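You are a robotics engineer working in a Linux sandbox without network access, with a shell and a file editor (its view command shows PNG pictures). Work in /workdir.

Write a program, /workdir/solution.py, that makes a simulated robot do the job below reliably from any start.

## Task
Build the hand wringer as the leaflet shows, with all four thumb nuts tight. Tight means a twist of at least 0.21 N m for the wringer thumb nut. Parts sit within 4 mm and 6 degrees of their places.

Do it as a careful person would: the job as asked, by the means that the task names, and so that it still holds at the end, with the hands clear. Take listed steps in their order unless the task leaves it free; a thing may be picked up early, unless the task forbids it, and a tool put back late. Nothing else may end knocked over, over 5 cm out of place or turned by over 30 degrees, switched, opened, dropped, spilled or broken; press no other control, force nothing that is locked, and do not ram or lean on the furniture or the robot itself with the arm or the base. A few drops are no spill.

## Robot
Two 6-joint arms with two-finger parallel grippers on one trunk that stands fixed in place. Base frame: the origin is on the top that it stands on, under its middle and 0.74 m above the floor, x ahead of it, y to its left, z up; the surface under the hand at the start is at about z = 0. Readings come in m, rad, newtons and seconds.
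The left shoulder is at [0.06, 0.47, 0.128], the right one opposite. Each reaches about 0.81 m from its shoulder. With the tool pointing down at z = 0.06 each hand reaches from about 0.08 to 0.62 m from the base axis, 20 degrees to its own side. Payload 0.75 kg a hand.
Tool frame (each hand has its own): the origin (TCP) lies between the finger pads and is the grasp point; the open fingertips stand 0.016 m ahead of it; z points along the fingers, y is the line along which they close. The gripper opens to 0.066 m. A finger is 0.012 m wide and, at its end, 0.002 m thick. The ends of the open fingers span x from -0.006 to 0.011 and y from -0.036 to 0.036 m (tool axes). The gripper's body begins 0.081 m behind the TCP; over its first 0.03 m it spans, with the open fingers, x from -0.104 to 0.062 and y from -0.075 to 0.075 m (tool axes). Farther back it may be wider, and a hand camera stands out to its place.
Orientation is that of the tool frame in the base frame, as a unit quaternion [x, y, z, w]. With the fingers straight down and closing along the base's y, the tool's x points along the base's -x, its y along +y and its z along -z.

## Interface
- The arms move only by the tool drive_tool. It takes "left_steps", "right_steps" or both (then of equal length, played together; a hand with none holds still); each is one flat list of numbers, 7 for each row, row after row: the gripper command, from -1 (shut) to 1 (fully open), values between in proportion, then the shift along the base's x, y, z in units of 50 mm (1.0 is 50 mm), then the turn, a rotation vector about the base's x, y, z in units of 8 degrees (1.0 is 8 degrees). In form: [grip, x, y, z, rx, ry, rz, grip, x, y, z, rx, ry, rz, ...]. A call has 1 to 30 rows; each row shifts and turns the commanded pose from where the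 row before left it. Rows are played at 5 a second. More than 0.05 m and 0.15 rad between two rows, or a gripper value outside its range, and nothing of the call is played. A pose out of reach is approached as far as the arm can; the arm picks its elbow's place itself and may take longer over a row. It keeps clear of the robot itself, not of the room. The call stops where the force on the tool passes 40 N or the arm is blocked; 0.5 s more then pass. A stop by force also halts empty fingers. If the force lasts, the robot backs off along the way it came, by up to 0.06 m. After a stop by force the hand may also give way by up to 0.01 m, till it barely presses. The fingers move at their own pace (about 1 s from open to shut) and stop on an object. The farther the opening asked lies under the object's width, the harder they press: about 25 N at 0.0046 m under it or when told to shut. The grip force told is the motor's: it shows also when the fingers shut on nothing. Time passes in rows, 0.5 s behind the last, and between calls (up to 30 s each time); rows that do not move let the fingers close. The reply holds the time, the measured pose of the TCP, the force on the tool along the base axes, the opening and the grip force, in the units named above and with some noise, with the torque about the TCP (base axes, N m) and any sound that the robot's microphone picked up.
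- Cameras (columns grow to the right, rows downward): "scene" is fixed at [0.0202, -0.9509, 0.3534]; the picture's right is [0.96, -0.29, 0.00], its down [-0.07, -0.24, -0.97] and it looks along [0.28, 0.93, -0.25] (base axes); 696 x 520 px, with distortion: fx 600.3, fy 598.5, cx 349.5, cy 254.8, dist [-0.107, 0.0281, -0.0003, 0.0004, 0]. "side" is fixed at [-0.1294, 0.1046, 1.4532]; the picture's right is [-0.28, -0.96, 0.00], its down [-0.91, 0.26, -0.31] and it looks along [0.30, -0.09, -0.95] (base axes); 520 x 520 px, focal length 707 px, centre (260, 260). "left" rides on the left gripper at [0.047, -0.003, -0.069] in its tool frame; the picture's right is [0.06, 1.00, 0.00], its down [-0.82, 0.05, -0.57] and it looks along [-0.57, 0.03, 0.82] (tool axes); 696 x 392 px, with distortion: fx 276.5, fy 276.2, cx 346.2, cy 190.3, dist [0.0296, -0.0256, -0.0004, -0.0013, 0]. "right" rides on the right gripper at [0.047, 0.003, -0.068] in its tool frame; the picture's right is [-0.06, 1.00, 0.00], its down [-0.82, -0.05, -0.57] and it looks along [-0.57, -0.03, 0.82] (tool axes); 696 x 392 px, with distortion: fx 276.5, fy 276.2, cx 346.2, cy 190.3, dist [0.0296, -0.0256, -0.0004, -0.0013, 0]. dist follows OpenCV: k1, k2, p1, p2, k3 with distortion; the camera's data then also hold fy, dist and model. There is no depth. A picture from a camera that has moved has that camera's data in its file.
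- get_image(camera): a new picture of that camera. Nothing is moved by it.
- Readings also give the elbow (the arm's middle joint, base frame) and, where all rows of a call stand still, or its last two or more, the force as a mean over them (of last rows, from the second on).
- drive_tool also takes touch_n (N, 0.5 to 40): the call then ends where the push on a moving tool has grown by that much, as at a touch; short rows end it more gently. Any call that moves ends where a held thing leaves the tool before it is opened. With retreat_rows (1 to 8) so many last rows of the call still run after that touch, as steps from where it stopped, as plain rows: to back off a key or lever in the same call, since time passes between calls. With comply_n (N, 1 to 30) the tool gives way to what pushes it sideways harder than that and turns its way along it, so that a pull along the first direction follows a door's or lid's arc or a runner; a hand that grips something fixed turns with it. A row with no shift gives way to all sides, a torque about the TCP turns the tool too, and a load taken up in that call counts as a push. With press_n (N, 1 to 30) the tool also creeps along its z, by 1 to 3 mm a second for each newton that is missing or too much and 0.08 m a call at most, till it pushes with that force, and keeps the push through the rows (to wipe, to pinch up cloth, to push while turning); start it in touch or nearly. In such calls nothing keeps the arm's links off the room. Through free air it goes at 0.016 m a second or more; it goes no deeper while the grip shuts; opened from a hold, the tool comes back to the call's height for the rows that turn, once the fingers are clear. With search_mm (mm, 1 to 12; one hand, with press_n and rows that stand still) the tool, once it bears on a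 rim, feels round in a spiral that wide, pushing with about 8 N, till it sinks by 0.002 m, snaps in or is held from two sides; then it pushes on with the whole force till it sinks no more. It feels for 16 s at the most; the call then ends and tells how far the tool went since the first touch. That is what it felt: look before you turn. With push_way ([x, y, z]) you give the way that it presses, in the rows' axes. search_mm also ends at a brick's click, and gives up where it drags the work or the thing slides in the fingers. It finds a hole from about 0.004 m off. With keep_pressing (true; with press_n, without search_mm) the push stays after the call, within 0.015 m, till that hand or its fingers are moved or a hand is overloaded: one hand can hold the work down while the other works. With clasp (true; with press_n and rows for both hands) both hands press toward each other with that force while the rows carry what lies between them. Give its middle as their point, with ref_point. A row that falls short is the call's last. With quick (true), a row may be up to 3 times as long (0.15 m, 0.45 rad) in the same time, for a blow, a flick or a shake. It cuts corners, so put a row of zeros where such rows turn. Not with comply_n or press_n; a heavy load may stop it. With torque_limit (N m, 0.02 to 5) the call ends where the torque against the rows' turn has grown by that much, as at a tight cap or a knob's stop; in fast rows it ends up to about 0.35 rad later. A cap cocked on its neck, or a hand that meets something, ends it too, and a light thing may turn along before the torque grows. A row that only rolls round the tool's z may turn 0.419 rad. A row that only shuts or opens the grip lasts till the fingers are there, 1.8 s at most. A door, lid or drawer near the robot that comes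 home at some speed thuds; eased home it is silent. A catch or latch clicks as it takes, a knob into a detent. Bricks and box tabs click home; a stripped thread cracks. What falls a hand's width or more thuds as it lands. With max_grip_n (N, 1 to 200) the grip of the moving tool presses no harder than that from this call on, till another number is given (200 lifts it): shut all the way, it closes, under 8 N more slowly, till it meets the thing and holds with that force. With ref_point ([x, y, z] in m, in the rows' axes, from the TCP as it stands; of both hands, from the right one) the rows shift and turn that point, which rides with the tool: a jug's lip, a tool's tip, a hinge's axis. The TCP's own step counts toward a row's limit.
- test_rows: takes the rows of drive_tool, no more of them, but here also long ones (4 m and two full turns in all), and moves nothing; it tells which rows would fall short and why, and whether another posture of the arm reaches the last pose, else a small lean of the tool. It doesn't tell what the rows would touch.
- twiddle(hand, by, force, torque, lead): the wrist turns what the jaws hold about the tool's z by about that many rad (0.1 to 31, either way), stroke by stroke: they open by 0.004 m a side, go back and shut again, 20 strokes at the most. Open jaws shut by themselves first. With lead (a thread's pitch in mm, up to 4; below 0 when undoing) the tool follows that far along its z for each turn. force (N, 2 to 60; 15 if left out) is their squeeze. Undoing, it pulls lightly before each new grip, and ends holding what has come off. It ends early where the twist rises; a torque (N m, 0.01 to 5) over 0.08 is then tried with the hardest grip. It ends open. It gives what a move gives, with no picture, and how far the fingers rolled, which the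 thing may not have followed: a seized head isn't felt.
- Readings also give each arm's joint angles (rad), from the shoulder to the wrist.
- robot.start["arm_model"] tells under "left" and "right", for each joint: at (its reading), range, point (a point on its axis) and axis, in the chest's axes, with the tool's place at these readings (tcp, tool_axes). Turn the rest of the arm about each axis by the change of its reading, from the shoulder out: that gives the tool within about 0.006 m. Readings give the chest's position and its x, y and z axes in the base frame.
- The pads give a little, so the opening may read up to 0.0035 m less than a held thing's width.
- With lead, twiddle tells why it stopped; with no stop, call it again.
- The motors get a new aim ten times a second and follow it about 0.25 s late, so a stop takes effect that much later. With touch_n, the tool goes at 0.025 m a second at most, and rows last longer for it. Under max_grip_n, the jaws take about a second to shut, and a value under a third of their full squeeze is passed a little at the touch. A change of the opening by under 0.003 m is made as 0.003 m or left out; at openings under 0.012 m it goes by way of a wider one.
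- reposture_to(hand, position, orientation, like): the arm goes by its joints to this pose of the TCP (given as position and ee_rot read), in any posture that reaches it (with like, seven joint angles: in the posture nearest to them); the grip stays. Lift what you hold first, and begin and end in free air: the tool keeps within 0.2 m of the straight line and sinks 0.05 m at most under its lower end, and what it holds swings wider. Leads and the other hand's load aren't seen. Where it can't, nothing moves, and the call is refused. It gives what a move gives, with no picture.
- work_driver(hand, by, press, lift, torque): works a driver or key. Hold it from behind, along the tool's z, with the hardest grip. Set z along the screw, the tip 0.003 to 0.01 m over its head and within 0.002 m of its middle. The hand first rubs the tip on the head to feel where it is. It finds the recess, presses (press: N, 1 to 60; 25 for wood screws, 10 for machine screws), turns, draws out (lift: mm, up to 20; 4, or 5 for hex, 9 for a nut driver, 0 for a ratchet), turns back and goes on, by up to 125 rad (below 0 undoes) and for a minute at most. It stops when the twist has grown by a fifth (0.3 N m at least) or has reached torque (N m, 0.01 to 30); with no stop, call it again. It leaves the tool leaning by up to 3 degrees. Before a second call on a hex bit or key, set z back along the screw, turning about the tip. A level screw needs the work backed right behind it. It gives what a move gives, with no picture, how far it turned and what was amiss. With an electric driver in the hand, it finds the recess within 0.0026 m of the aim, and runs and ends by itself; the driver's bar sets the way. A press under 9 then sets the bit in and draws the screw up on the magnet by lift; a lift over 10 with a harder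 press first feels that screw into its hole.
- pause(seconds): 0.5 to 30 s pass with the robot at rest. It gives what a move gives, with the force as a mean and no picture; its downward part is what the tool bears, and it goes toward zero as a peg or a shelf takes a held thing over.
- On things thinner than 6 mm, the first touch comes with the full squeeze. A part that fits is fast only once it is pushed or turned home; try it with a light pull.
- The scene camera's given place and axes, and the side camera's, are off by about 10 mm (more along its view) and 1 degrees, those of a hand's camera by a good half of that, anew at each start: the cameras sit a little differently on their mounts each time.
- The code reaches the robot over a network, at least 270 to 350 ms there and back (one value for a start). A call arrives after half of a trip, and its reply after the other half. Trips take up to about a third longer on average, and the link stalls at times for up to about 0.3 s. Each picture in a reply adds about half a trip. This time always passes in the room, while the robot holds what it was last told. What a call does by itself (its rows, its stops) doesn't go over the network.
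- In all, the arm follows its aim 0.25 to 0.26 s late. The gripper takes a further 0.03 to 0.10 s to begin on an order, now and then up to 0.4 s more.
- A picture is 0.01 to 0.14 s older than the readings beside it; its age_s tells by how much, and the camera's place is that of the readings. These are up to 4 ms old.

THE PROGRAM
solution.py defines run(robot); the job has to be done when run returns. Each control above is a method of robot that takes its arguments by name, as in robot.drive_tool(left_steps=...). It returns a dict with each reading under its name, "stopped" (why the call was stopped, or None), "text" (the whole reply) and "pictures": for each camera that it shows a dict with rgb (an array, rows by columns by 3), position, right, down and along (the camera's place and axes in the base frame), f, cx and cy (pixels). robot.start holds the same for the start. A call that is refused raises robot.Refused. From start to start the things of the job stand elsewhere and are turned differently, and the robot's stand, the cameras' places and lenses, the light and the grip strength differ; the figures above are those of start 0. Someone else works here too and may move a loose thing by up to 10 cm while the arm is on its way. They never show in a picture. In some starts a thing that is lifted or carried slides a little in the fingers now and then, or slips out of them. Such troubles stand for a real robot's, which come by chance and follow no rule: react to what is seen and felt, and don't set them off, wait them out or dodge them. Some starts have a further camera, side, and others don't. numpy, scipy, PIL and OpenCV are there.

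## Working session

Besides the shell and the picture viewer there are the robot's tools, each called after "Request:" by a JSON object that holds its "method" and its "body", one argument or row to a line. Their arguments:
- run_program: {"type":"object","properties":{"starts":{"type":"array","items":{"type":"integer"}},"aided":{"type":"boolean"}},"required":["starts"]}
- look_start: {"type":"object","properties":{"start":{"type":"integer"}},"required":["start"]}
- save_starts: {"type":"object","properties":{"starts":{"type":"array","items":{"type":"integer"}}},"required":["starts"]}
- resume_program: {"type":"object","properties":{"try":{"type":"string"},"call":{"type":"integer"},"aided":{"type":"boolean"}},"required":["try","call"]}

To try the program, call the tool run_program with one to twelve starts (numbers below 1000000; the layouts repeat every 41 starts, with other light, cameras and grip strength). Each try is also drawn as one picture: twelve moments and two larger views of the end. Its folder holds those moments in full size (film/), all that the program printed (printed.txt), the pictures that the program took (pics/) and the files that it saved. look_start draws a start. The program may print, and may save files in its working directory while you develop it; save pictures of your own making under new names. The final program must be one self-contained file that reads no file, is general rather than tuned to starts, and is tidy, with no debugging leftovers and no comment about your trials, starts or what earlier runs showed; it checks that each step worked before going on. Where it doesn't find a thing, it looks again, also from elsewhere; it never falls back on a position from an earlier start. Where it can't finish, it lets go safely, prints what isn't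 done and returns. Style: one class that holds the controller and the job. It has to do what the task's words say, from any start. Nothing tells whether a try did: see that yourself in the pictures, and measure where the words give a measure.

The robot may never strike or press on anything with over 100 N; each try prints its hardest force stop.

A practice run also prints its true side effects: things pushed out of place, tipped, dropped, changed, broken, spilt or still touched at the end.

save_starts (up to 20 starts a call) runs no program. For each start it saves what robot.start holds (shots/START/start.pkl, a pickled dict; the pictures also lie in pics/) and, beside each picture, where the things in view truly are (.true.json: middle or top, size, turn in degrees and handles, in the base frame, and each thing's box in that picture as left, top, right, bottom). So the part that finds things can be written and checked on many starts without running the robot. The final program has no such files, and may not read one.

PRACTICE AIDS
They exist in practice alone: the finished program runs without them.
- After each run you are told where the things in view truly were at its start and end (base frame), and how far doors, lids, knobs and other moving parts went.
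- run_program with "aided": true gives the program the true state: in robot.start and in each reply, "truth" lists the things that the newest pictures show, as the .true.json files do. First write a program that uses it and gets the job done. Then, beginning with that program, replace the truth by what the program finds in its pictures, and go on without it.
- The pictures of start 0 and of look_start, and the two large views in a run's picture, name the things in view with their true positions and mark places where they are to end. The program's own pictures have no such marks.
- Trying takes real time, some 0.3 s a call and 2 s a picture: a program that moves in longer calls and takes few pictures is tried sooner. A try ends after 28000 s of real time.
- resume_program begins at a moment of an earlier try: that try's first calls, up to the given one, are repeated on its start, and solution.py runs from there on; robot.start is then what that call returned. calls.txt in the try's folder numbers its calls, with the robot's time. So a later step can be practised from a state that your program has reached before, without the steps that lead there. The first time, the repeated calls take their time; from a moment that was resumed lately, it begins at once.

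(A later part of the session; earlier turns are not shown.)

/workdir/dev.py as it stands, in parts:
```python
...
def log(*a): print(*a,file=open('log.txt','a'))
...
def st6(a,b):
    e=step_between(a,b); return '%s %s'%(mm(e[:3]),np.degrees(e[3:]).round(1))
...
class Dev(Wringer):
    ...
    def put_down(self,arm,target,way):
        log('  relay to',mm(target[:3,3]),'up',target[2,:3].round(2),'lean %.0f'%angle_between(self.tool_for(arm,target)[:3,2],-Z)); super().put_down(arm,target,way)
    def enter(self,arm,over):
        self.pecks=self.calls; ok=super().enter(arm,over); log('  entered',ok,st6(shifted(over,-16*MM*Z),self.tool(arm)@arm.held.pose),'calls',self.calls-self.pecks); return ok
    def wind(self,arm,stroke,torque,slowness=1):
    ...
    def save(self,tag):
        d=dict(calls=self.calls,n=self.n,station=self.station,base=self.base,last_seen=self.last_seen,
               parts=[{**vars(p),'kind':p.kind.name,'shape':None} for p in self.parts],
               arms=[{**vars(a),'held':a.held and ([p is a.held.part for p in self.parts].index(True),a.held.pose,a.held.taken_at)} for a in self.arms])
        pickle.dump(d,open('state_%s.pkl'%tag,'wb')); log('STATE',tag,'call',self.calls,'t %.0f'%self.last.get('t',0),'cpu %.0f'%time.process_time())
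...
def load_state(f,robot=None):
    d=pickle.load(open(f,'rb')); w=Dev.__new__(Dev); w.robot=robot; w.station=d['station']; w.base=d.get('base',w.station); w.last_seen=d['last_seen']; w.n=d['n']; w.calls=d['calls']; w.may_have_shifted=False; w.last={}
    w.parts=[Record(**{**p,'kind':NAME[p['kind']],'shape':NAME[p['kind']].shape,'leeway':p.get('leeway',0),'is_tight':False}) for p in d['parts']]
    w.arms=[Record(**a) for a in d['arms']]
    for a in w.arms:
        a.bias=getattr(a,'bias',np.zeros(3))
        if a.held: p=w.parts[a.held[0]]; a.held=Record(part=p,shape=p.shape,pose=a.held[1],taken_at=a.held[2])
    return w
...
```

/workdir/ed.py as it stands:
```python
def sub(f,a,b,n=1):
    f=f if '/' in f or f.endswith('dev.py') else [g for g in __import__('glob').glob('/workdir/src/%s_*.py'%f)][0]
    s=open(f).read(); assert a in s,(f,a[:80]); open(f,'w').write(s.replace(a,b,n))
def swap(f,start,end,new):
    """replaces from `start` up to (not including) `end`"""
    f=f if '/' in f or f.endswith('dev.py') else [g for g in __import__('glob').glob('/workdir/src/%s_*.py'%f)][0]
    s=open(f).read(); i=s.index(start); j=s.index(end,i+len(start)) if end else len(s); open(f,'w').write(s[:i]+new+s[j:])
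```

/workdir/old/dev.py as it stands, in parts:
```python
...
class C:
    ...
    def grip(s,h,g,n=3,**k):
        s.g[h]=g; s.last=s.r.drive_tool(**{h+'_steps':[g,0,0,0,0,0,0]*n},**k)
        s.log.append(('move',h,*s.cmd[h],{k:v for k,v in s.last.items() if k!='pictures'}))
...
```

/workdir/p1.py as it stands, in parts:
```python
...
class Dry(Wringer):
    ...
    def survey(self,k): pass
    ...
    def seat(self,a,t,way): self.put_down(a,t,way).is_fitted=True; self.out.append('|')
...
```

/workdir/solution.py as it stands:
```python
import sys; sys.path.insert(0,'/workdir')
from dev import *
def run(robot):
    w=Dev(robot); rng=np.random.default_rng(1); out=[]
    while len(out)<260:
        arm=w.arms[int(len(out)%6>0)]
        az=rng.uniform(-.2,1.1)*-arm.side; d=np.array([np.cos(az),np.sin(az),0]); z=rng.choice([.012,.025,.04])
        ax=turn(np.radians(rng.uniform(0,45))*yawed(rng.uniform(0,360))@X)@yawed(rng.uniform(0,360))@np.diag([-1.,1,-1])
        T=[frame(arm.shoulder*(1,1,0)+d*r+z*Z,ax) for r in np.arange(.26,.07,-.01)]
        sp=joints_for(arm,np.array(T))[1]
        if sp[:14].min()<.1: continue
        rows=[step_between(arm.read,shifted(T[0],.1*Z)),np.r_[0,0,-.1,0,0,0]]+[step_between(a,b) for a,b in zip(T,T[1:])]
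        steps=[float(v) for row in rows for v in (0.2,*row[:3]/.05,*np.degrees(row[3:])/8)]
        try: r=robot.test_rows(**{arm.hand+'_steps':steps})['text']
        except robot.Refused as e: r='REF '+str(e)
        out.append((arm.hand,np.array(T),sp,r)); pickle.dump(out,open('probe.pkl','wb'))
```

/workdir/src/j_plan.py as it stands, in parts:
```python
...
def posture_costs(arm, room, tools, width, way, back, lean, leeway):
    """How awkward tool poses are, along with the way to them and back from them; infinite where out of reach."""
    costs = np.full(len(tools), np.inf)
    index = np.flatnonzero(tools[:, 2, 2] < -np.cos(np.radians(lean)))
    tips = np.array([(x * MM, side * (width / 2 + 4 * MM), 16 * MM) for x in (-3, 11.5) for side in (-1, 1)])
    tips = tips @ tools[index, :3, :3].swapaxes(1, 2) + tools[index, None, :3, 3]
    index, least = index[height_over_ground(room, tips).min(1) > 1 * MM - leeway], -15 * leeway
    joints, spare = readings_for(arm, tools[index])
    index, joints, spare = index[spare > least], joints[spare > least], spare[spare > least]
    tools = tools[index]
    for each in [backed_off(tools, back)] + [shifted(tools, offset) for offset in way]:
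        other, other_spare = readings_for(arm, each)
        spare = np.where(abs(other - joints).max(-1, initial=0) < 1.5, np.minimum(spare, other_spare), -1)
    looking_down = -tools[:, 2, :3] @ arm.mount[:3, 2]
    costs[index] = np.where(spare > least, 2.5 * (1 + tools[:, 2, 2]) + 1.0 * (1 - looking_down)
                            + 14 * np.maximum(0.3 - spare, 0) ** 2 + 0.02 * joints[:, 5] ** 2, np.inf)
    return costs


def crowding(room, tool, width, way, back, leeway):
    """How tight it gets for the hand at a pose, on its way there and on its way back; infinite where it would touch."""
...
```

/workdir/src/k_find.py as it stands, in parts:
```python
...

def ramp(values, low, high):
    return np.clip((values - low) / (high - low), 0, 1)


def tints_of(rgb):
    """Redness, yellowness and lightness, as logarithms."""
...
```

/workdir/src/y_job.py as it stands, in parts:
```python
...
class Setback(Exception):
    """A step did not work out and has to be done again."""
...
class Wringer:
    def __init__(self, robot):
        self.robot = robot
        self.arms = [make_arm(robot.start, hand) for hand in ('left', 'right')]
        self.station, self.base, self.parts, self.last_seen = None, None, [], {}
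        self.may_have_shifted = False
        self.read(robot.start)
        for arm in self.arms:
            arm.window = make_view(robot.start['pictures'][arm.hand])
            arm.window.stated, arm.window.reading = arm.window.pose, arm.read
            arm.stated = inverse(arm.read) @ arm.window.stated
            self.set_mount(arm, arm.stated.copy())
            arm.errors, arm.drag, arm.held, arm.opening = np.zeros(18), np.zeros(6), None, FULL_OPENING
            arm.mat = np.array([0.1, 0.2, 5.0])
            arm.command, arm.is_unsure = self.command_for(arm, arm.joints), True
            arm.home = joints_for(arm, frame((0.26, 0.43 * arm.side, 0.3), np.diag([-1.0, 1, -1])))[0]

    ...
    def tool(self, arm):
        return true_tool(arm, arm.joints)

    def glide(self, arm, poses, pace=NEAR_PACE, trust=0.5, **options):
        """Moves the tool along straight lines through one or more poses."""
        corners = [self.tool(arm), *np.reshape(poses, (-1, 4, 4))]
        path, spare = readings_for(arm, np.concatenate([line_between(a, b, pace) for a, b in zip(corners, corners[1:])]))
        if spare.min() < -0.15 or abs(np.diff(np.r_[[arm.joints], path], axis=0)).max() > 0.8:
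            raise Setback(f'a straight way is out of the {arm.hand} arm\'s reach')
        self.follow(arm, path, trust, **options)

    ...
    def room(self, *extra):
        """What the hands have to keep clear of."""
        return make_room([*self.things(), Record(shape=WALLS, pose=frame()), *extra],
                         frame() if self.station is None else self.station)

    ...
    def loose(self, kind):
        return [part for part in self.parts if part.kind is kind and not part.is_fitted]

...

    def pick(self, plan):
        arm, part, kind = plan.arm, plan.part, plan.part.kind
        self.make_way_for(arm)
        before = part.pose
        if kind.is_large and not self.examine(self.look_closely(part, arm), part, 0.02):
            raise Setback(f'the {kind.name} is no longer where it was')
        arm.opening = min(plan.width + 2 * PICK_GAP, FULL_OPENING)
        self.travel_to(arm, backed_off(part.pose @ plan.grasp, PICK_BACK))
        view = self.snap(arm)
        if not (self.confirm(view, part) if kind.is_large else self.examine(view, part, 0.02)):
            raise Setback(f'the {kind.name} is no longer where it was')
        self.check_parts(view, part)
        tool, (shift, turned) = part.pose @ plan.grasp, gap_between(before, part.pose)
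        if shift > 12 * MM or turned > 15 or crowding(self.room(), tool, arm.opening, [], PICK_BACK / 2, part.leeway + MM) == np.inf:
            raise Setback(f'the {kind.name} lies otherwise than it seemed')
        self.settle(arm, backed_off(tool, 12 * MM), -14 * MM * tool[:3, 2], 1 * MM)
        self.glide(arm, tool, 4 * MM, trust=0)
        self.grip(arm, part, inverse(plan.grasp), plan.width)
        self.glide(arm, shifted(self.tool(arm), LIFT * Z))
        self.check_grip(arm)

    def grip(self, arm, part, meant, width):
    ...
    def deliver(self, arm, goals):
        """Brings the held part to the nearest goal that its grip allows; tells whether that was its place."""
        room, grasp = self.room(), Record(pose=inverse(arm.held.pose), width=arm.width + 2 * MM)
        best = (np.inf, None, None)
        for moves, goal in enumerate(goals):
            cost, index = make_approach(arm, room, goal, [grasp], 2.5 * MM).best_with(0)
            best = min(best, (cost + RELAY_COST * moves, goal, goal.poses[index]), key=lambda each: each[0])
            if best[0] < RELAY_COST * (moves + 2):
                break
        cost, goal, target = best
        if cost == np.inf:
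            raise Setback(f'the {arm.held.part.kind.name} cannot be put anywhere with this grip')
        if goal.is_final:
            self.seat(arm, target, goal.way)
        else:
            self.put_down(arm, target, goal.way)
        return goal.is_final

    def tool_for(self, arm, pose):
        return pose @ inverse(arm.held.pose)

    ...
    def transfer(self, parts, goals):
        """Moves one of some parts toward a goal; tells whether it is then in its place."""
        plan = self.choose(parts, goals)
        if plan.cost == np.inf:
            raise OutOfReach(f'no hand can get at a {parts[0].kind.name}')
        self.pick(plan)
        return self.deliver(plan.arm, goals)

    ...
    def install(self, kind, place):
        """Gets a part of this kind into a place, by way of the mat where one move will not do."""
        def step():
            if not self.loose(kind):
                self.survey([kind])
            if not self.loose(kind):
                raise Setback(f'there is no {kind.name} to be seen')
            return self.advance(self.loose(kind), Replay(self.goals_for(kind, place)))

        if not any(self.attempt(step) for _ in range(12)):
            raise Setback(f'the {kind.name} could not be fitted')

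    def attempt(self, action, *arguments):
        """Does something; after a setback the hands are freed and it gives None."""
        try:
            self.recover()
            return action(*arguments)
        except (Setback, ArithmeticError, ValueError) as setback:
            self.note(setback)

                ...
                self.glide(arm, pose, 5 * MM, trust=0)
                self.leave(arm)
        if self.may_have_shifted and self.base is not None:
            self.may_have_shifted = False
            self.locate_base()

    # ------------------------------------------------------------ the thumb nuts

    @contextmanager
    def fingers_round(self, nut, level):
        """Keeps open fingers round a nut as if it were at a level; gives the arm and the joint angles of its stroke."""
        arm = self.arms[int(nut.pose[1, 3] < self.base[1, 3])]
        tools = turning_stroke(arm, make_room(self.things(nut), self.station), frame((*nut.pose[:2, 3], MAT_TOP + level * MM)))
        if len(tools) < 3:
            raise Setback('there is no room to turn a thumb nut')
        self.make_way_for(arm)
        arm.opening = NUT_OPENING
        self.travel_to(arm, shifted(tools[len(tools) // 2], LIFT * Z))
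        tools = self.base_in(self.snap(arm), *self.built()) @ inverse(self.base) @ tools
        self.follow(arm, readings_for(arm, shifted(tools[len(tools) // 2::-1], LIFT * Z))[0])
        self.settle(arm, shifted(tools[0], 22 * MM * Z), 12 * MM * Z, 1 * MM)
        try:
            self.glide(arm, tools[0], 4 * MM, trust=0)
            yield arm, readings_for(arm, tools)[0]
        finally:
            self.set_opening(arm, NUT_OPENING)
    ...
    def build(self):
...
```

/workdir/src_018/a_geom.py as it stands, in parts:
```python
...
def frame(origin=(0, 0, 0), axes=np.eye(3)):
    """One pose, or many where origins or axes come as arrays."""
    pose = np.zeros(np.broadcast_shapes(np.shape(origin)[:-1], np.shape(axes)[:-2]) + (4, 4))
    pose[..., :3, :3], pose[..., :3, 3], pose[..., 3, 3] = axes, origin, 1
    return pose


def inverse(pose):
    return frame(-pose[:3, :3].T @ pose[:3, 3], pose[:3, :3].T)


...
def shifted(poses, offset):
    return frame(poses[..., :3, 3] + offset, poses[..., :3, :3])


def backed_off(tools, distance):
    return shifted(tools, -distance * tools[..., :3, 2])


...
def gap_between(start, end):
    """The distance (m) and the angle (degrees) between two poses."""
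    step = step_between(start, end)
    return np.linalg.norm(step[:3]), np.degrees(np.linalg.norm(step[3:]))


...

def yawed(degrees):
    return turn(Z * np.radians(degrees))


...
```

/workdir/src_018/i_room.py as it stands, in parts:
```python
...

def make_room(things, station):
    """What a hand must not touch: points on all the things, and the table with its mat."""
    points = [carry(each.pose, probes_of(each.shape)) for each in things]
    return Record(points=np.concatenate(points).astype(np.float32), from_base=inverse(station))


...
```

```bash
cd /workdir; python - <<'E'
from ed import *
sub('i','''def make_room(things, station):
    """What a hand must not touch: points on all the things, and the table with its mat."""''','''def make_room(things, station, shunned=()):
    """What a hand must not touch: points on all the things, and the table with its mat; and tool poses better avoided."""''')
sub('i',"from_base=inverse(station))","from_base=inverse(station), shunned=shunned)")
sub('j',"""0.02 * joints[:, 5] ** 2, np.inf)
""","""0.02 * joints[:, 5] ** 2, np.inf)
    for each in room.shunned:
        is_near = np.linalg.norm(tools[:, :3, 3] - each[:3, 3], axis=1) < 0.03
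        costs[index] += 0.8 * is_near * ramp(np.einsum('nij,ij->n', tools[:, :3, :3], each[:3, :3]), 2.6, 2.95)
""")
sub('k','''def ramp(values, low, high):
    return np.clip((values - low) / (high - low), 0, 1)


''','')
sub('a','''def yawed(degrees):''','''def ramp(values, low, high):
    return np.clip((values - low) / (high - low), 0, 1)


def yawed(degrees):''')
sub('y',"self.may_have_shifted = False\n        self.read","self.may_have_shifted, self.shunned = False, []\n        self.read")
sub('y',"frame() if self.station is None else self.station)","frame() if self.station is None else self.station, self.shunned)")
sub('y',"""    def pick(self, plan):""",'''    @contextmanager
    def working_at(self, tool):
        """Notes a pose of the tool as one to shun if what is done there goes wrong."""
        try:
            yield
        except Setback:
            self.shunned.append(tool)
            raise

    def pick(self, plan):''')
sub('y',"""        self.pick(plan)
        return self.deliver""","""        with self.working_at(plan.part.pose @ plan.grasp):
            self.pick(plan)
        return self.deliver""")
sub('y',"""        if goal.is_final:
            self.seat(arm, target, goal.way)
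        else:
            self.put_down(arm, target, goal.way)
""","""        with self.working_at(self.tool_for(arm, target)):
            (self.seat if goal.is_final else self.put_down)(arm, target, goal.way)
""")
sub('y',"""        self.glide(arm, tool, 4 * MM, trust=0)
        self.grip(""","""        self.glide(arm, tool, 4 * MM, trust=0)
        if gap_between(self.tool(arm), tool)[0] > 6.5 * MM:
            self.glide(arm, backed_off(tool, PICK_BACK))
            raise Setback(f'the fingers did not get round the {kind.name}')
        self.grip(""")
sub('y',"""        def step():
            if not self.loose(kind):
                self.survey([kind])""","""        def step(tries):
            if not self.loose(kind) or tries == 4:
                self.survey([kind])""")
sub('y',"self.attempt(step) for _ in range(12)","self.attempt(step, tries) for tries in range(12)")
sub('dev.py',"w.may_have_shifted=False;","w.may_have_shifted=False; w.shunned=[];")
sub('dev.py',"""ok=super().enter(arm,over); log('  entered',ok,st6(shifted(over,-16*MM*Z)""","""ok=super().enter(arm,over); log('  entered',bool(ok),st6(shifted(over,-(ok or 16*MM)*Z)""")
E
grep -h -B1 'open 0.0' runs/018_start*/log.txt | grep ' t=' | sed 's/.*err \[//; s/\].*//' | awk '{printf "%.0f\n", sqrt($1*$1+$2*$2+$3*$3)}' | sort -n | uniq -c | tr '\n' ';'; cat p1.py
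```

```text
     25 0;    153 1;     41 2;      8 3;      3 5;      1 16;      1 19;      3 28;      2 29;      1 30;from dev import *
import sys,dev
class Dry(Wringer):
    out=None; noise=0; rng=np.random.default_rng(0)
    def survey(self,k): pass
    def recover(self):
        for a in self.arms: a.held=None
    def look_closely(self,*a): pass
    def examine(self,*a): return True
    def note(self,e):
        self.out.append('[%s]'%e)
        if not isinstance(e,Setback): traceback.print_exc()
    def choose(self,parts,goals):
        t=time.process_time(); p=super().choose(parts,goals); self.cpu=time.process_time()-t; return p
    def pick(self,p):
        A=p.arm; A.held=Record(part=p.part,shape=p.part.shape,pose=inverse(p.grasp)); A.width=p.width-.002
        self.out.append('%s%s%.1f(%.0f'%(p.part.kind.name[:2],A.hand[0].upper(),p.cost,angle_between((p.part.pose@p.grasp)[:3,2],-Z)))
    def put_down(self,a,t,way):
        self.out[-1]+='>%.0f %.0fs)'%(angle_between(self.tool_for(a,t)[:3,2],-Z),self.cpu); p=a.held.part; p.pose=t; a.held=None; return p
    def seat(self,a,t,way): self.put_down(a,t,way).is_fitted=True; self.out.append('|')
def dry(w,kinds=LEAFLET_ORDER):
    w.__class__=Dry; w.out=[]
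    try:
        for kind in kinds:
            if kind is DRIVE_ROLLER and w.loose(kind): w.clear_the_wheel()
            for place in kind.places[sum(p.kind is kind for p in w.fitted()):]:
                if w.loose(kind): w.install(kind,place)
    except Setback as e: w.out.append('FAIL %s'%e)
    return w.out
if __name__=='__main__':
    for f in sys.argv[1:]: print(f,' '.join(dry(load_state(f))),flush=True)
```

```bash
cd /workdir; timeout 500 python p1.py runs/018_start19/state_rubber3.pkl runs/018_start25/state_drive0.pkl; cat > /tmp/sol_dev.py <<'E'
import sys; sys.path.insert(0,'/workdir')
from dev import *
def run(robot):
    try:
        w=Dev(robot); w.until=2100
        w.tighten_nuts=lambda: w.save('nuts')
        w.build(); w.save('end')
    except Exception: log(traceback.format_exc())
E
cp /tmp/sol_dev.py solution.py
```

```text
runs/018_start19/state_rubber3.pkl ruR1.6(15>15 0s) | yoL1.2(30>30 0s) | thL2.1(41>45 1s) | thR1.7(3>45 1s) | thR0.8(15>15 1s) | [no hand can get at a thumb nut] [no hand can get at a thumb nut] thR8.8(30>0 3s) thR2.4(45>45 0s) |
runs/018_start25/state_drive0.pkl drL2.3(23>49 0s) | taR6.5(26>15 2s) taL2.3(23>23 1s) | [no hand can get at a tall bearing block] taR12.2(33>60 3s) taR3.1(52>38 0s) | prL1.7(30>33 0s) | shL3.5(37>45 0s) | shR1.4(7>8 1s) | ruL1.4(30>30 3s) | ruR1.5(30>30 2s) | ruR1.6(38>38 2s) | ruR3.1(45>45 0s) | yoL2.1(45>45 0s) | thL1.2(23>23 2s) | thR1.4(30>30 1s) | thR0.6(8>8 1s) | thR2.0(45>38 0s) |
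```

Request:
{"method": "run_program", "body": {
  "starts": [11,12,15,16,17,22,24,26,27,28,29,30],
  "aided": true
}}

```text
start 11: the program ran to its end; ended at 1259 s after 552 calls; force stops 0; side effects: none; picture: runs/020_start11/film.png
truly, at the start (base frame, m): drip pan middle [0.205, -0.05, 0.018], turned 30.0 degrees; drive roller middle [0.327, 0.277, 0.05], turned -90.0 degrees; pressure roller middle [0.247, 0.29, 0.05], turned -90.0 degrees; tall bearing block middle [0.375, -0.191, 0.029], turned 0.0 degrees; short bearing block middle [0.202, -0.299, 0.019], turned 136.0 degrees; tall bearing block middle [0.228, -0.422, 0.029], turned -58.0 degrees; short bearing block middle [0.521, -0.386, 0.018], turned -116.0 degrees; wringer yoke middle [0.448, 0.28, 0.019], turned -90.0 degrees; rubber buffer middle [0.167, -0.167, 0.008], turned -92.0 degrees; rubber buffer middle [0.189, -0.234, 0.019], turned 16.0 degrees; rubber buffer middle [0.432, -0.169, 0.019], turned -43.0 degrees; rubber buffer middle [0.314, -0.221, 0.019], turned 86.0 degrees; wringer thumb nut middle [0.394, -0.391, 0.017], turned 167.0 degrees; wringer thumb nut middle [0.229, -0.184, 0.017], turned 51.0 degrees; wringer thumb nut middle [0.335, -0.417, 0.017], turned 144.0 degrees; wringer thumb nut middle [0.442, -0.414, 0.017], turned -150.0 degrees
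truly, at the end (base frame, m): drip pan middle [0.425, 0.0, 0.032], turned 90.0 degrees; drive roller middle [0.424, -0.014, 0.064], turned -90.0 degrees; pressure roller middle [0.424, -0.001, 0.105], turned 90.0 degrees; tall bearing block middle [0.424, -0.098, 0.085], turned -90.0 degrees; short bearing block middle [0.424, -0.098, 0.116], turned -90.0 degrees; tall bearing block middle [0.423, 0.098, 0.085], turned -90.0 degrees; short bearing block middle [0.424, 0.098, 0.116], turned 90.0 degrees; wringer yoke middle [0.423, -0.001, 0.156], turned -90.0 degrees; rubber buffer middle [0.395, -0.098, 0.136], turned 68.0 degrees; rubber buffer middle [0.451, 0.098, 0.136], turned 108.0 degrees; rubber buffer middle [0.451, -0.098, 0.136], turned -157.0 degrees; rubber buffer middle [0.395, 0.098, 0.136], turned 97.0 degrees; wringer thumb nut middle [0.451, -0.098, 0.171], turned -11.0 degrees; wringer thumb nut middle [0.451, 0.098, 0.171], turned 33.0 degrees; wringer thumb nut middle [0.395, 0.098, 0.171], turned 33.0 degrees; wringer thumb nut middle [0.395, -0.098, 0.171], turned -45.0 degrees
Not done: thumb nut: 4 not shown to be tight

start 12: the program ran to its end; ended at 1337 s after 608 calls; force stops 0; side effects: none; picture: runs/020_start12/film.png
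truly, at the start (base frame, m): drip pan middle [0.225, -0.005, 0.018], turned -65.0 degrees; drive roller middle [0.327, 0.277, 0.05], turned -90.0 degrees; pressure roller middle [0.247, 0.29, 0.05], turned -90.0 degrees; tall bearing block middle [0.445, -0.17, 0.029], turned 47.0 degrees; short bearing block middle [0.258, -0.381, 0.019], turned 60.0 degrees; tall bearing block middle [0.175, -0.191, 0.027], turned -138.0 degrees; short bearing block middle [0.432, -0.397, 0.019], turned 165.0 degrees; wringer yoke middle [0.493, 0.339, 0.019], turned -84.0 degrees; rubber buffer middle [0.334, -0.007, 0.019], turned 99.0 degrees; rubber buffer middle [0.534, -0.328, 0.008], turned -98.0 degrees; rubber buffer middle [0.484, -0.413, 0.019], turned 125.0 degrees; rubber buffer middle [0.368, -0.219, 0.019], turned 152.0 degrees; wringer thumb nut middle [0.179, -0.372, 0.012], turned 144.0 degrees; wringer thumb nut middle [0.277, -0.135, 0.017], turned 37.0 degrees; wringer thumb nut middle [0.361, -0.394, 0.017], turned 106.0 degrees; wringer thumb nut middle [0.328, -0.136, 0.017], turned 19.0 degrees
truly, at the end (base frame, m): drip pan middle [0.423, 0.001, 0.032], turned -89.0 degrees; drive roller middle [0.423, -0.014, 0.064], turned -90.0 degrees; pressure roller middle [0.424, -0.001, 0.105], turned 90.0 degrees; tall bearing block middle [0.424, 0.098, 0.085], turned -90.0 degrees; short bearing block middle [0.423, 0.099, 0.116], turned 90.0 degrees; tall bearing block middle [0.424, -0.099, 0.085], turned 90.0 degrees; short bearing block middle [0.424, -0.099, 0.116], turned -90.0 degrees; wringer yoke middle [0.423, -0.001, 0.156], turned 90.0 degrees; rubber buffer middle [0.451, 0.097, 0.136], turned 81.0 degrees; rubber buffer middle [0.396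, -0.098, 0.136], turned 3.0 degrees; rubber buffer middle [0.452, -0.098, 0.136], turned -52.0 degrees; rubber buffer middle [0.396, 0.098, 0.136], turned 67.0 degrees; wringer thumb nut middle [0.395, -0.098, 0.171], turned -92.0 degrees; wringer thumb nut middle [0.451, 0.098, 0.171], turned 100.0 degrees; wringer thumb nut middle [0.451, -0.098, 0.171], turned -6.0 degrees; wringer thumb nut middle [0.395, 0.098, 0.171], turned 96.0 degrees
Not done: thumb nut: 4 not shown to be tight

start 15: the program ran to its end; ended at 1406 s after 590 calls; force stops 0; side effects: none; picture: runs/020_start15/film.png
truly, at the start (base frame, m): drip pan middle [0.221, -0.077, 0.018], turned 158.0 degrees; drive roller middle [0.327, 0.277, 0.05], turned -90.0 degrees; pressure roller middle [0.247, 0.29, 0.05], turned -90.0 degrees; tall bearing block middle [0.383, -0.468, 0.01], turned -75.0 degrees; short bearing block middle [0.314, -0.238, 0.019], turned 146.0 degrees; tall bearing block middle [0.438, -0.31, 0.029], turned -90.0 degrees; short bearing block middle [0.477, -0.433, 0.018], turned -14.0 degrees; wringer yoke middle [0.466, 0.377, 0.019], turned 66.0 degrees; rubber buffer middle [0.291, -0.369, 0.019], turned -142.0 degrees; rubber buffer middle [0.504, -0.163, 0.019], turned -77.0 degrees; rubber buffer middle [0.236, -0.409, 0.019], turned -52.0 degrees; rubber buffer middle [0.468, -0.152, 0.019], turned 169.0 degrees; wringer thumb nut middle [0.23, -0.208, 0.017], turned 102.0 degrees; wringer thumb nut middle [0.266, -0.312, 0.017], turned -94.0 degrees; wringer thumb nut middle [0.181, -0.316, 0.013], turned -104.0 degrees; wringer thumb nut middle [0.359, -0.324, 0.017], turned 35.0 degrees
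truly, at the end (base frame, m): drip pan middle [0.422, -0.002, 0.032], turned -90.0 degrees; drive roller middle [0.424, -0.014, 0.064], turned -90.0 degrees; pressure roller middle [0.424, -0.001, 0.105], turned 90.0 degrees; tall bearing block middle [0.424, -0.098, 0.085], turned -90.0 degrees; short bearing block middle [0.424, -0.098, 0.116], turned 90.0 degrees; tall bearing block middle [0.424, 0.098, 0.085], turned -90.0 degrees; short bearing block middle [0.424, 0.098, 0.116], turned 90.0 degrees; wringer yoke middle [0.423, 0.001, 0.156], turned 90.0 degrees; rubber buffer middle [0.395, 0.098, 0.136], turned 69.0 degrees; rubber buffer middle [0.451, -0.098, 0.136], turned -69.0 degrees; rubber buffer middle [0.451, 0.098, 0.136], turned 176.0 degrees; rubber buffer middle [0.395, -0.098, 0.136], turned 29.0 degrees; wringer thumb nut middle [0.451, 0.098, 0.171], turned -153.0 degrees; wringer thumb nut middle [0.451, -0.098, 0.171], turned 137.0 degrees; wringer thumb nut middle [0.395, 0.098, 0.171], turned 141.0 degrees; wringer thumb nut middle [0.395, -0.098, 0.171], turned 30.0 degrees
Not done: thumb nut: 4 not shown to be tight

start 16: the program ran to its end; ended at 1260 s after 528 calls; force stops 0; side effects: none; picture: runs/020_start16/film.png
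truly, at the start (base frame, m): drip pan middle [0.208, 0.075, 0.018], turned 81.0 degrees; drive roller middle [0.327, 0.277, 0.05], turned -90.0 degrees; pressure roller middle [0.247, 0.29, 0.05], turned -90.0 degrees; tall bearing block middle [0.408, -0.207, 0.029], turned 114.0 degrees; short bearing block middle [0.511, -0.283, 0.019], turned 164.0 degrees; tall bearing block middle [0.409, -0.401, 0.029], turned 85.0 degrees; short bearing block middle [0.523, -0.401, 0.018], turned -55.0 degrees; wringer yoke middle [0.472, 0.304, 0.019], turned 89.0 degrees; rubber buffer middle [0.363, -0.346, 0.019], turned 92.0 degrees; rubber buffer middle [0.33, -0.189, 0.019], turned 119.0 degrees; rubber buffer middle [0.299, -0.347, 0.019], turned 35.0 degrees; rubber buffer middle [0.223, -0.126, 0.019], turned 20.0 degrees; wringer thumb nut middle [0.271, -0.158, 0.017], turned -134.0 degrees; wringer thumb nut middle [0.429, -0.318, 0.017], turned -158.0 degrees; wringer thumb nut middle [0.3, -0.413, 0.017], turned 102.0 degrees; wringer thumb nut middle [0.193, -0.375, 0.017], turned -150.0 degrees
truly, at the end (base frame, m): drip pan middle [0.425, 0.002, 0.032], turned 90.0 degrees; drive roller middle [0.424, -0.014, 0.064], turned -90.0 degrees; pressure roller middle [0.424, -0.001, 0.105], turned 90.0 degrees; tall bearing block middle [0.424, 0.098, 0.085], turned 90.0 degrees; short bearing block middle [0.424, 0.098, 0.116], turned 90.0 degrees; tall bearing block middle [0.424, -0.099, 0.085], turned -90.0 degrees; short bearing block middle [0.424, -0.098, 0.116], turned -89.0 degrees; wringer yoke middle [0.423, 0.0, 0.156], turned 90.0 degrees; rubber buffer middle [0.395, 0.098, 0.136], turned -22.0 degrees; rubber buffer middle [0.396, -0.098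, 0.136], turned 44.0 degrees; rubber buffer middle [0.452, -0.098, 0.136], turned -84.0 degrees; rubber buffer middle [0.451, 0.098, 0.136], turned 36.0 degrees; wringer thumb nut middle [0.451, 0.098, 0.171], turned -49.0 degrees; wringer thumb nut middle [0.395, -0.098, 0.171], turned 0.0 degrees; wringer thumb nut middle [0.395, 0.098, 0.171], turned -21.0 degrees; wringer thumb nut middle [0.451, -0.098, 0.171], turned 9.0 degrees
Not done: thumb nut: 4 not shown to be tight

start 17: the program ran to its end; ended at 1276 s after 553 calls; force stops 0; side effects: none; picture: runs/020_start17/film.png
truly, at the start (base frame, m): drip pan middle [0.246, 0.091, 0.018], turned 3.0 degrees; drive roller middle [0.327, 0.277, 0.05], turned -90.0 degrees; pressure roller middle [0.247, 0.29, 0.05], turned -90.0 degrees; tall bearing block middle [0.344, -0.268, 0.029], turned 154.0 degrees; short bearing block middle [0.258, -0.327, 0.019], turned -109.0 degrees; tall bearing block middle [0.475, -0.26, 0.029], turned 42.0 degrees; short bearing block middle [0.479, -0.426, 0.019], turned 14.0 degrees; wringer yoke middle [0.455, 0.299, 0.019], turned 100.0 degrees; rubber buffer middle [0.243, -0.408, 0.019], turned 80.0 degrees; rubber buffer middle [0.413, -0.415, 0.019], turned 171.0 degrees; rubber buffer middle [0.143, -0.34, 0.01], turned 80.0 degrees; rubber buffer middle [0.198, -0.135, 0.019], turned 90.0 degrees; wringer thumb nut middle [0.178, -0.216, 0.01], turned -118.0 degrees; wringer thumb nut middle [0.485, -0.155, 0.017], turned 79.0 degrees; wringer thumb nut middle [0.37, -0.424, 0.017], turned -113.0 degrees; wringer thumb nut middle [0.262, -0.189, 0.017], turned -119.0 degrees
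truly, at the end (base frame, m): drip pan middle [0.425, 0.0, 0.032], turned -90.0 degrees; drive roller middle [0.423, -0.014, 0.064], turned -90.0 degrees; pressure roller middle [0.424, -0.001, 0.105], turned 90.0 degrees; tall bearing block middle [0.424, 0.097, 0.085], turned 90.0 degrees; short bearing block middle [0.423, -0.099, 0.116], turned 90.0 degrees; tall bearing block middle [0.423, -0.099, 0.085], turned -90.0 degrees; short bearing block middle [0.424, 0.098, 0.116], turned 90.0 degrees; wringer yoke middle [0.423, -0.001, 0.156], turned 90.0 degrees; rubber buffer middle [0.395, 0.097, 0.136], turned -37.0 degrees; rubber buffer middle [0.452, -0.098, 0.136], turned -20.0 degrees; rubber buffer middle [0.395, -0.099, 0.136], turned -146.0 degrees; rubber buffer middle [0.451, 0.097, 0.136], turned 113.0 degrees; wringer thumb nut middle [0.395, -0.098, 0.171], turned -5.0 degrees; wringer thumb nut middle [0.451, -0.098, 0.171], turned 48.0 degrees; wringer thumb nut middle [0.395, 0.098, 0.171], turned 152.0 degrees; wringer thumb nut middle [0.451, 0.098, 0.171], turned -139.0 degrees
Not done: thumb nut: 4 not shown to be tight

start 22: the program ran to its end; ended at 1361 s after 575 calls; force stops 0; side effects: none; picture: runs/020_start22/film.png
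truly, at the start (base frame, m): drip pan middle [0.186, -0.103, 0.017], turned -116.0 degrees; drive roller middle [0.327, 0.227, 0.05], turned -90.0 degrees; pressure roller middle [0.247, 0.24, 0.05], turned -90.0 degrees; tall bearing block middle [0.278, -0.298, 0.029], turned 69.0 degrees; short bearing block middle [0.444, -0.397, 0.019], turned 47.0 degrees; tall bearing block middle [0.321, -0.137, 0.029], turned -15.0 degrees; short bearing block middle [0.421, -0.24, 0.019], turned -38.0 degrees; wringer yoke middle [0.448, 0.23, 0.019], turned -90.0 degrees; rubber buffer middle [0.317, -0.05, 0.019], turned -19.0 degrees; rubber buffer middle [0.36, -0.349, 0.019], turned 57.0 degrees; rubber buffer middle [0.196, -0.279, 0.019], turned 121.0 degrees; rubber buffer middle [0.397, -0.479, 0.019], turned 108.0 degrees; wringer thumb nut middle [0.248, -0.23, 0.017], turned -90.0 degrees; wringer thumb nut middle [0.466, -0.49, 0.011], turned 159.0 degrees; wringer thumb nut middle [0.323, -0.487, 0.013], turned 29.0 degrees; wringer thumb nut middle [0.278, -0.41, 0.017], turned -78.0 degrees
truly, at the end (base frame, m): drip pan middle [0.424, -0.048, 0.032], turned -90.0 degrees; drive roller middle [0.423, -0.064, 0.064], turned -90.0 degrees; pressure roller middle [0.424, -0.052, 0.105], turned 90.0 degrees; tall bearing block middle [0.423, -0.149, 0.085], turned -90.0 degrees; short bearing block middle [0.424, 0.048, 0.116], turned 90.0 degrees; tall bearing block middle [0.423, 0.048, 0.085], turned 90.0 degrees; short bearing block middle [0.423, -0.149, 0.116], turned -90.0 degrees; wringer yoke middle [0.422, -0.05, 0.156], turned -90.0 degrees; rubber buffer middle [0.451, 0.048, 0.136], turned -98.0 degrees; rubber buffer middle [0.395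, -0.148, 0.136], turned 22.0 degrees; rubber buffer middle [0.395, 0.049, 0.136], turned -34.0 degrees; rubber buffer middle [0.451, -0.148, 0.136], turned 22.0 degrees; wringer thumb nut middle [0.451, -0.148, 0.171], turned 128.0 degrees; wringer thumb nut middle [0.451, 0.048, 0.171], turned -40.0 degrees; wringer thumb nut middle [0.395, 0.048, 0.171], turned -142.0 degrees; wringer thumb nut middle [0.395, -0.148, 0.171], turned -86.0 degrees
Not done: thumb nut: 4 not shown to be tight

start 24: the program ran to its end; ended at 1909 s after 888 calls; force stops 0; side effects: none; picture: runs/020_start24/film.png
truly, at the start (base frame, m): drip pan middle [0.185, -0.1, 0.017], turned 176.0 degrees; drive roller middle [0.327, 0.277, 0.05], turned -90.0 degrees; pressure roller middle [0.247, 0.29, 0.05], turned -90.0 degrees; tall bearing block middle [0.438, -0.436, 0.028], turned 2.0 degrees; short bearing block middle [0.486, -0.233, 0.019], turned -91.0 degrees; tall bearing block middle [0.39, -0.302, 0.029], turned 106.0 degrees; short bearing block middle [0.307, -0.376, 0.019], turned -6.0 degrees; wringer yoke middle [0.447, 0.369, 0.019], turned -81.0 degrees; rubber buffer middle [0.24, -0.409, 0.019], turned -28.0 degrees; rubber buffer middle [0.206, -0.314, 0.019], turned 90.0 degrees; rubber buffer middle [0.361, -0.352, 0.019], turned 58.0 degrees; rubber buffer middle [0.531, -0.364, 0.008], turned -84.0 degrees; wringer thumb nut middle [0.469, -0.169, 0.017], turned -147.0 degrees; wringer thumb nut middle [0.527, -0.321, 0.011], turned 17.0 degrees; wringer thumb nut middle [0.179, -0.188, 0.012], turned -101.0 degrees; wringer thumb nut middle [0.502, -0.44, 0.01], turned -177.0 degrees
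truly, at the end (base frame, m): drip pan middle [0.426, 0.0, 0.034], turned 90.0 degrees; drive roller middle [0.424, -0.013, 0.064], turned -90.0 degrees; pressure roller middle [0.424, 0.0, 0.105], turned 90.0 degrees; tall bearing block middle [0.424, -0.098, 0.085], turned 90.0 degrees; short bearing block middle [0.424, 0.098, 0.116], turned 90.0 degrees; tall bearing block middle [0.424, 0.098, 0.085], turned -90.0 degrees; short bearing block middle [0.424, -0.099, 0.116], turned 90.0 degrees; wringer yoke middle [0.424, 0.0, 0.156], turned -90.0 degrees; rubber buffer middle [0.451, 0.097, 0.136], turned -173.0 degrees; rubber buffer middle [0.451, -0.098, 0.136], turned -82.0 degrees; rubber buffer middle [0.395, 0.097, 0.136], turned -120.0 degrees; rubber buffer middle [0.395, -0.098, 0.136], turned -68.0 degrees; wringer thumb nut middle [0.395, -0.098, 0.171], turned 75.0 degrees; wringer thumb nut middle [0.451, 0.098, 0.171], turned 60.0 degrees; wringer thumb nut middle [0.395, 0.098, 0.171], turned 152.0 degrees; wringer thumb nut middle [0.451, -0.098, 0.171], turned -87.0 degrees
Not done: thumb nut: 4 not shown to be tight

start 26: the program ran to its end; ended at 1794 s after 794 calls; force stops 0; side effects: none; picture: runs/020_start26/film.png
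truly, at the start (base frame, m): drip pan middle [0.221, -0.003, 0.018], turned 109.0 degrees; drive roller middle [0.327, 0.277, 0.05], turned -90.0 degrees; pressure roller middle [0.247, 0.29, 0.05], turned -90.0 degrees; tall bearing block middle [0.466, -0.186, 0.029], turned -127.0 degrees; short bearing block middle [0.394, -0.257, 0.019], turned 79.0 degrees; tall bearing block middle [0.35, -0.329, 0.029], turned 23.0 degrees; short bearing block middle [0.179, -0.284, 0.017], turned -36.0 degrees; wringer yoke middle [0.448, 0.28, 0.019], turned -90.0 degrees; rubber buffer middle [0.427, -0.452, 0.008], turned 4.0 degrees; rubber buffer middle [0.413, -0.393, 0.019], turned 158.0 degrees; rubber buffer middle [0.333, -0.08, 0.019], turned -140.0 degrees; rubber buffer middle [0.353, -0.45, 0.008], turned 176.0 degrees; wringer thumb nut middle [0.254, -0.413, 0.017], turned 115.0 degrees; wringer thumb nut middle [0.206, -0.353, 0.017], turned 9.0 degrees; wringer thumb nut middle [0.483, -0.384, 0.017], turned -136.0 degrees; wringer thumb nut middle [0.193, -0.182, 0.017], turned -82.0 degrees
truly, at the end (base frame, m): drip pan middle [0.424, 0.001, 0.032], turned 90.0 degrees; drive roller middle [0.423, -0.014, 0.064], turned -90.0 degrees; pressure roller middle [0.425, 0.0, 0.105], turned 90.0 degrees; tall bearing block middle [0.424, 0.098, 0.085], turned -90.0 degrees; short bearing block middle [0.424, 0.098, 0.116], turned 90.0 degrees; tall bearing block middle [0.424, -0.098, 0.085], turned 90.0 degrees; short bearing block middle [0.424, -0.098, 0.116], turned 90.0 degrees; wringer yoke middle [0.423, 0.0, 0.156], turned -90.0 degrees; rubber buffer middle [0.451, -0.098, 0.136], turned -112.0 degrees; rubber buffer middle [0.395, 0.098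, 0.136], turned -40.0 degrees; rubber buffer middle [0.451, 0.098, 0.136], turned 54.0 degrees; rubber buffer middle [0.395, -0.098, 0.136], turned 67.0 degrees; wringer thumb nut middle [0.395, -0.098, 0.171], turned -100.0 degrees; wringer thumb nut middle [0.451, -0.098, 0.171], turned 167.0 degrees; wringer thumb nut middle [0.396, 0.098, 0.171], turned 32.0 degrees; wringer thumb nut middle [0.452, 0.098, 0.171], turned -120.0 degrees
Not done: thumb nut: 4 not shown to be tight

start 27: the program ran to its end; ended at 1649 s after 710 calls; force stops 0; side effects: none; picture: runs/020_start27/film.png
truly, at the start (base frame, m): drip pan middle [0.228, -0.023, 0.018], turned 153.0 degrees; drive roller middle [0.327, 0.277, 0.05], turned -90.0 degrees; pressure roller middle [0.247, 0.29, 0.05], turned -90.0 degrees; tall bearing block middle [0.476, -0.188, 0.029], turned -80.0 degrees; short bearing block middle [0.517, -0.423, 0.019], turned -11.0 degrees; tall bearing block middle [0.412, -0.299, 0.029], turned 46.0 degrees; short bearing block middle [0.341, -0.389, 0.019], turned -50.0 degrees; wringer yoke middle [0.486, 0.372, 0.019], turned 68.0 degrees; rubber buffer middle [0.516, -0.291, 0.019], turned -46.0 degrees; rubber buffer middle [0.313, -0.147, 0.019], turned 139.0 degrees; rubber buffer middle [0.198, -0.365, 0.019], turned -126.0 degrees; rubber buffer middle [0.453, -0.401, 0.019], turned -98.0 degrees; wringer thumb nut middle [0.178, -0.186, 0.011], turned -168.0 degrees; wringer thumb nut middle [0.338, -0.235, 0.017], turned -45.0 degrees; wringer thumb nut middle [0.365, -0.156, 0.017], turned -116.0 degrees; wringer thumb nut middle [0.282, -0.289, 0.017], turned -52.0 degrees
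truly, at the end (base frame, m): drip pan middle [0.423, -0.001, 0.032], turned 90.0 degrees; drive roller middle [0.424, -0.014, 0.064], turned -90.0 degrees; pressure roller middle [0.424, 0.0, 0.105], turned 90.0 degrees; tall bearing block middle [0.424, -0.098, 0.085], turned -90.0 degrees; short bearing block middle [0.424, 0.098, 0.116], turned -90.0 degrees; tall bearing block middle [0.424, 0.099, 0.085], turned 90.0 degrees; short bearing block middle [0.424, -0.098, 0.116], turned 90.0 degrees; wringer yoke middle [0.422, 0.001, 0.156], turned 90.0 degrees; rubber buffer middle [0.395, 0.097, 0.136], turned -127.0 degrees; rubber buffer middle [0.451, 0.097, 0.136], turned 97.0 degrees; rubber buffer middle [0.451, -0.098, 0.136], turned 37.0 degrees; rubber buffer middle [0.396, -0.098, 0.136], turned 68.0 degrees; wringer thumb nut middle [0.451, 0.098, 0.171], turned 61.0 degrees; wringer thumb nut middle [0.451, -0.098, 0.171], turned 105.0 degrees; wringer thumb nut middle [0.395, -0.098, 0.171], turned -135.0 degrees; wringer thumb nut middle [0.395, 0.098, 0.171], turned 142.0 degrees
Not done: thumb nut: 4 not shown to be tight

start 28: the program ran to its end; ended at 1212 s after 519 calls; force stops 0; side effects: none; picture: runs/020_start28/film.png
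truly, at the start (base frame, m): drip pan middle [0.228, 0.061, 0.018], turned 89.0 degrees; drive roller middle [0.327, 0.277, 0.05], turned -90.0 degrees; pressure roller middle [0.247, 0.29, 0.05], turned -90.0 degrees; tall bearing block middle [0.449, -0.226, 0.029], turned 20.0 degrees; short bearing block middle [0.258, -0.391, 0.019], turned 0.0 degrees; tall bearing block middle [0.364, -0.37, 0.029], turned 174.0 degrees; short bearing block middle [0.522, -0.41, 0.018], turned 110.0 degrees; wringer yoke middle [0.455, 0.364, 0.019], turned 111.0 degrees; rubber buffer middle [0.19, -0.195, 0.019], turned -16.0 degrees; rubber buffer middle [0.509, -0.302, 0.019], turned 20.0 degrees; rubber buffer middle [0.42, -0.404, 0.019], turned -166.0 degrees; rubber buffer middle [0.373, -0.252, 0.019], turned 61.0 degrees; wringer thumb nut middle [0.413, -0.351, 0.017], turned -99.0 degrees; wringer thumb nut middle [0.226, -0.267, 0.017], turned 11.0 degrees; wringer thumb nut middle [0.314, -0.158, 0.017], turned 116.0 degrees; wringer thumb nut middle [0.191, -0.335, 0.017], turned -4.0 degrees
truly, at the end (base frame, m): drip pan middle [0.425, -0.001, 0.032], turned 90.0 degrees; drive roller middle [0.423, -0.012, 0.064], turned -90.0 degrees; pressure roller middle [0.423, -0.001, 0.105], turned 90.0 degrees; tall bearing block middle [0.422, -0.098, 0.085], turned -90.0 degrees; short bearing block middle [0.424, 0.098, 0.116], turned -90.0 degrees; tall bearing block middle [0.423, 0.098, 0.085], turned 89.0 degrees; short bearing block middle [0.422, -0.098, 0.116], turned 90.0 degrees; wringer yoke middle [0.423, -0.001, 0.156], turned -90.0 degrees; rubber buffer middle [0.451, 0.098, 0.136], turned -21.0 degrees; rubber buffer middle [0.395, 0.099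, 0.136], turned -37.0 degrees; rubber buffer middle [0.395, -0.098, 0.136], turned -115.0 degrees; rubber buffer middle [0.45, -0.098, 0.136], turned -67.0 degrees; wringer thumb nut middle [0.451, -0.098, 0.171], turned 161.0 degrees; wringer thumb nut middle [0.395, 0.098, 0.171], turned -169.0 degrees; wringer thumb nut middle [0.451, 0.098, 0.171], turned 62.0 degrees; wringer thumb nut middle [0.395, -0.098, 0.171], turned -125.0 degrees
Not done: thumb nut: 4 not shown to be tight

start 29: the program ran to its end; ended at 1211 s after 511 calls; force stops 0; side effects: none; picture: runs/020_start29/film.png
truly, at the start (base frame, m): drip pan middle [0.263, 0.0, 0.018], turned -90.0 degrees; drive roller middle [0.327, 0.277, 0.05], turned -90.0 degrees; pressure roller middle [0.247, 0.29, 0.05], turned -90.0 degrees; tall bearing block middle [0.451, -0.241, 0.029], turned -123.0 degrees; short bearing block middle [0.405, -0.434, 0.018], turned 1.0 degrees; tall bearing block middle [0.552, -0.337, 0.01], turned -123.0 degrees; short bearing block middle [0.222, -0.427, 0.019], turned 147.0 degrees; wringer yoke middle [0.514, 0.333, 0.019], turned -15.0 degrees; rubber buffer middle [0.231, 0.124, 0.019], turned 158.0 degrees; rubber buffer middle [0.295, -0.125, 0.019], turned -153.0 degrees; rubber buffer middle [0.368, -0.381, 0.019], turned -64.0 degrees; rubber buffer middle [0.297, -0.176, 0.019], turned -1.0 degrees; wringer thumb nut middle [0.22, -0.143, 0.017], turned -104.0 degrees; wringer thumb nut middle [0.199, -0.219, 0.017], turned 178.0 degrees; wringer thumb nut middle [0.38, -0.278, 0.017], turned -115.0 degrees; wringer thumb nut middle [0.18, -0.281, 0.012], turned 5.0 degrees
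truly, at the end (base frame, m): drip pan middle [0.423, -0.002, 0.032], turned -90.0 degrees; drive roller middle [0.424, -0.014, 0.064], turned -90.0 degrees; pressure roller middle [0.424, -0.002, 0.105], turned 90.0 degrees; tall bearing block middle [0.424, 0.098, 0.085], turned -90.0 degrees; short bearing block middle [0.424, 0.098, 0.116], turned 90.0 degrees; tall bearing block middle [0.424, -0.099, 0.085], turned 90.0 degrees; short bearing block middle [0.424, -0.099, 0.116], turned -90.0 degrees; wringer yoke middle [0.423, -0.001, 0.156], turned -90.0 degrees; rubber buffer middle [0.451, 0.097, 0.136], turned 22.0 degrees; rubber buffer middle [0.395, 0.098, 0.136], turned -82.0 degrees; rubber buffer middle [0.451, -0.098, 0.136], turned -173.0 degrees; rubber buffer middle [0.395, -0.098, 0.136], turned 97.0 degrees; wringer thumb nut middle [0.451, 0.098, 0.171], turned -135.0 degrees; wringer thumb nut middle [0.451, -0.098, 0.171], turned -71.0 degrees; wringer thumb nut middle [0.395, -0.098, 0.171], turned 23.0 degrees; wringer thumb nut middle [0.395, 0.098, 0.171], turned -89.0 degrees
Not done: thumb nut: 4 not shown to be tight

start 30: the program ran to its end; ended at 1354 s after 606 calls; force stops 0; side effects: none; picture: runs/020_start30/film.png
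truly, at the start (base frame, m): drip pan middle [0.241, -0.111, 0.018], turned -178.0 degrees; drive roller middle [0.327, 0.277, 0.05], turned -90.0 degrees; pressure roller middle [0.247, 0.29, 0.05], turned -90.0 degrees; tall bearing block middle [0.331, -0.419, 0.029], turned -89.0 degrees; short bearing block middle [0.291, 0.019, 0.019], turned -156.0 degrees; tall bearing block middle [0.385, -0.146, 0.029], turned 92.0 degrees; short bearing block middle [0.438, -0.365, 0.019], turned -90.0 degrees; wringer yoke middle [0.523, 0.299, 0.019], turned 170.0 degrees; rubber buffer middle [0.505, -0.302, 0.019], turned 57.0 degrees; rubber buffer middle [0.538, -0.356, 0.008], turned -81.0 degrees; rubber buffer middle [0.317, -0.276, 0.019], turned 83.0 degrees; rubber buffer middle [0.22, -0.24, 0.019], turned -107.0 degrees; wringer thumb nut middle [0.486, -0.213, 0.017], turned -135.0 degrees; wringer thumb nut middle [0.181, 0.028, 0.013], turned -158.0 degrees; wringer thumb nut middle [0.391, -0.296, 0.017], turned -106.0 degrees; wringer thumb nut middle [0.27, -0.258, 0.017], turned -92.0 degrees
truly, at the end (base frame, m): drip pan middle [0.424, -0.001, 0.032], turned -90.0 degrees; drive roller middle [0.424, -0.014, 0.064], turned -90.0 degrees; pressure roller middle [0.423, 0.0, 0.105], turned 90.0 degrees; tall bearing block middle [0.423, 0.099, 0.085], turned 90.0 degrees; short bearing block middle [0.424, 0.098, 0.116], turned -90.0 degrees; tall bearing block middle [0.424, -0.099, 0.085], turned 90.0 degrees; short bearing block middle [0.424, -0.098, 0.116], turned 90.0 degrees; wringer yoke middle [0.424, -0.001, 0.156], turned 90.0 degrees; rubber buffer middle [0.451, -0.098, 0.136], turned -60.0 degrees; rubber buffer middle [0.395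, -0.099, 0.136], turned -127.0 degrees; rubber buffer middle [0.395, 0.098, 0.136], turned 6.0 degrees; rubber buffer middle [0.451, 0.098, 0.136], turned -127.0 degrees; wringer thumb nut middle [0.395, -0.098, 0.171], turned 111.0 degrees; wringer thumb nut middle [0.451, 0.098, 0.171], turned 46.0 degrees; wringer thumb nut middle [0.451, -0.098, 0.171], turned 108.0 degrees; wringer thumb nut middle [0.395, 0.098, 0.171], turned 148.0 degrees
Not done: thumb nut: 4 not shown to be tight
```

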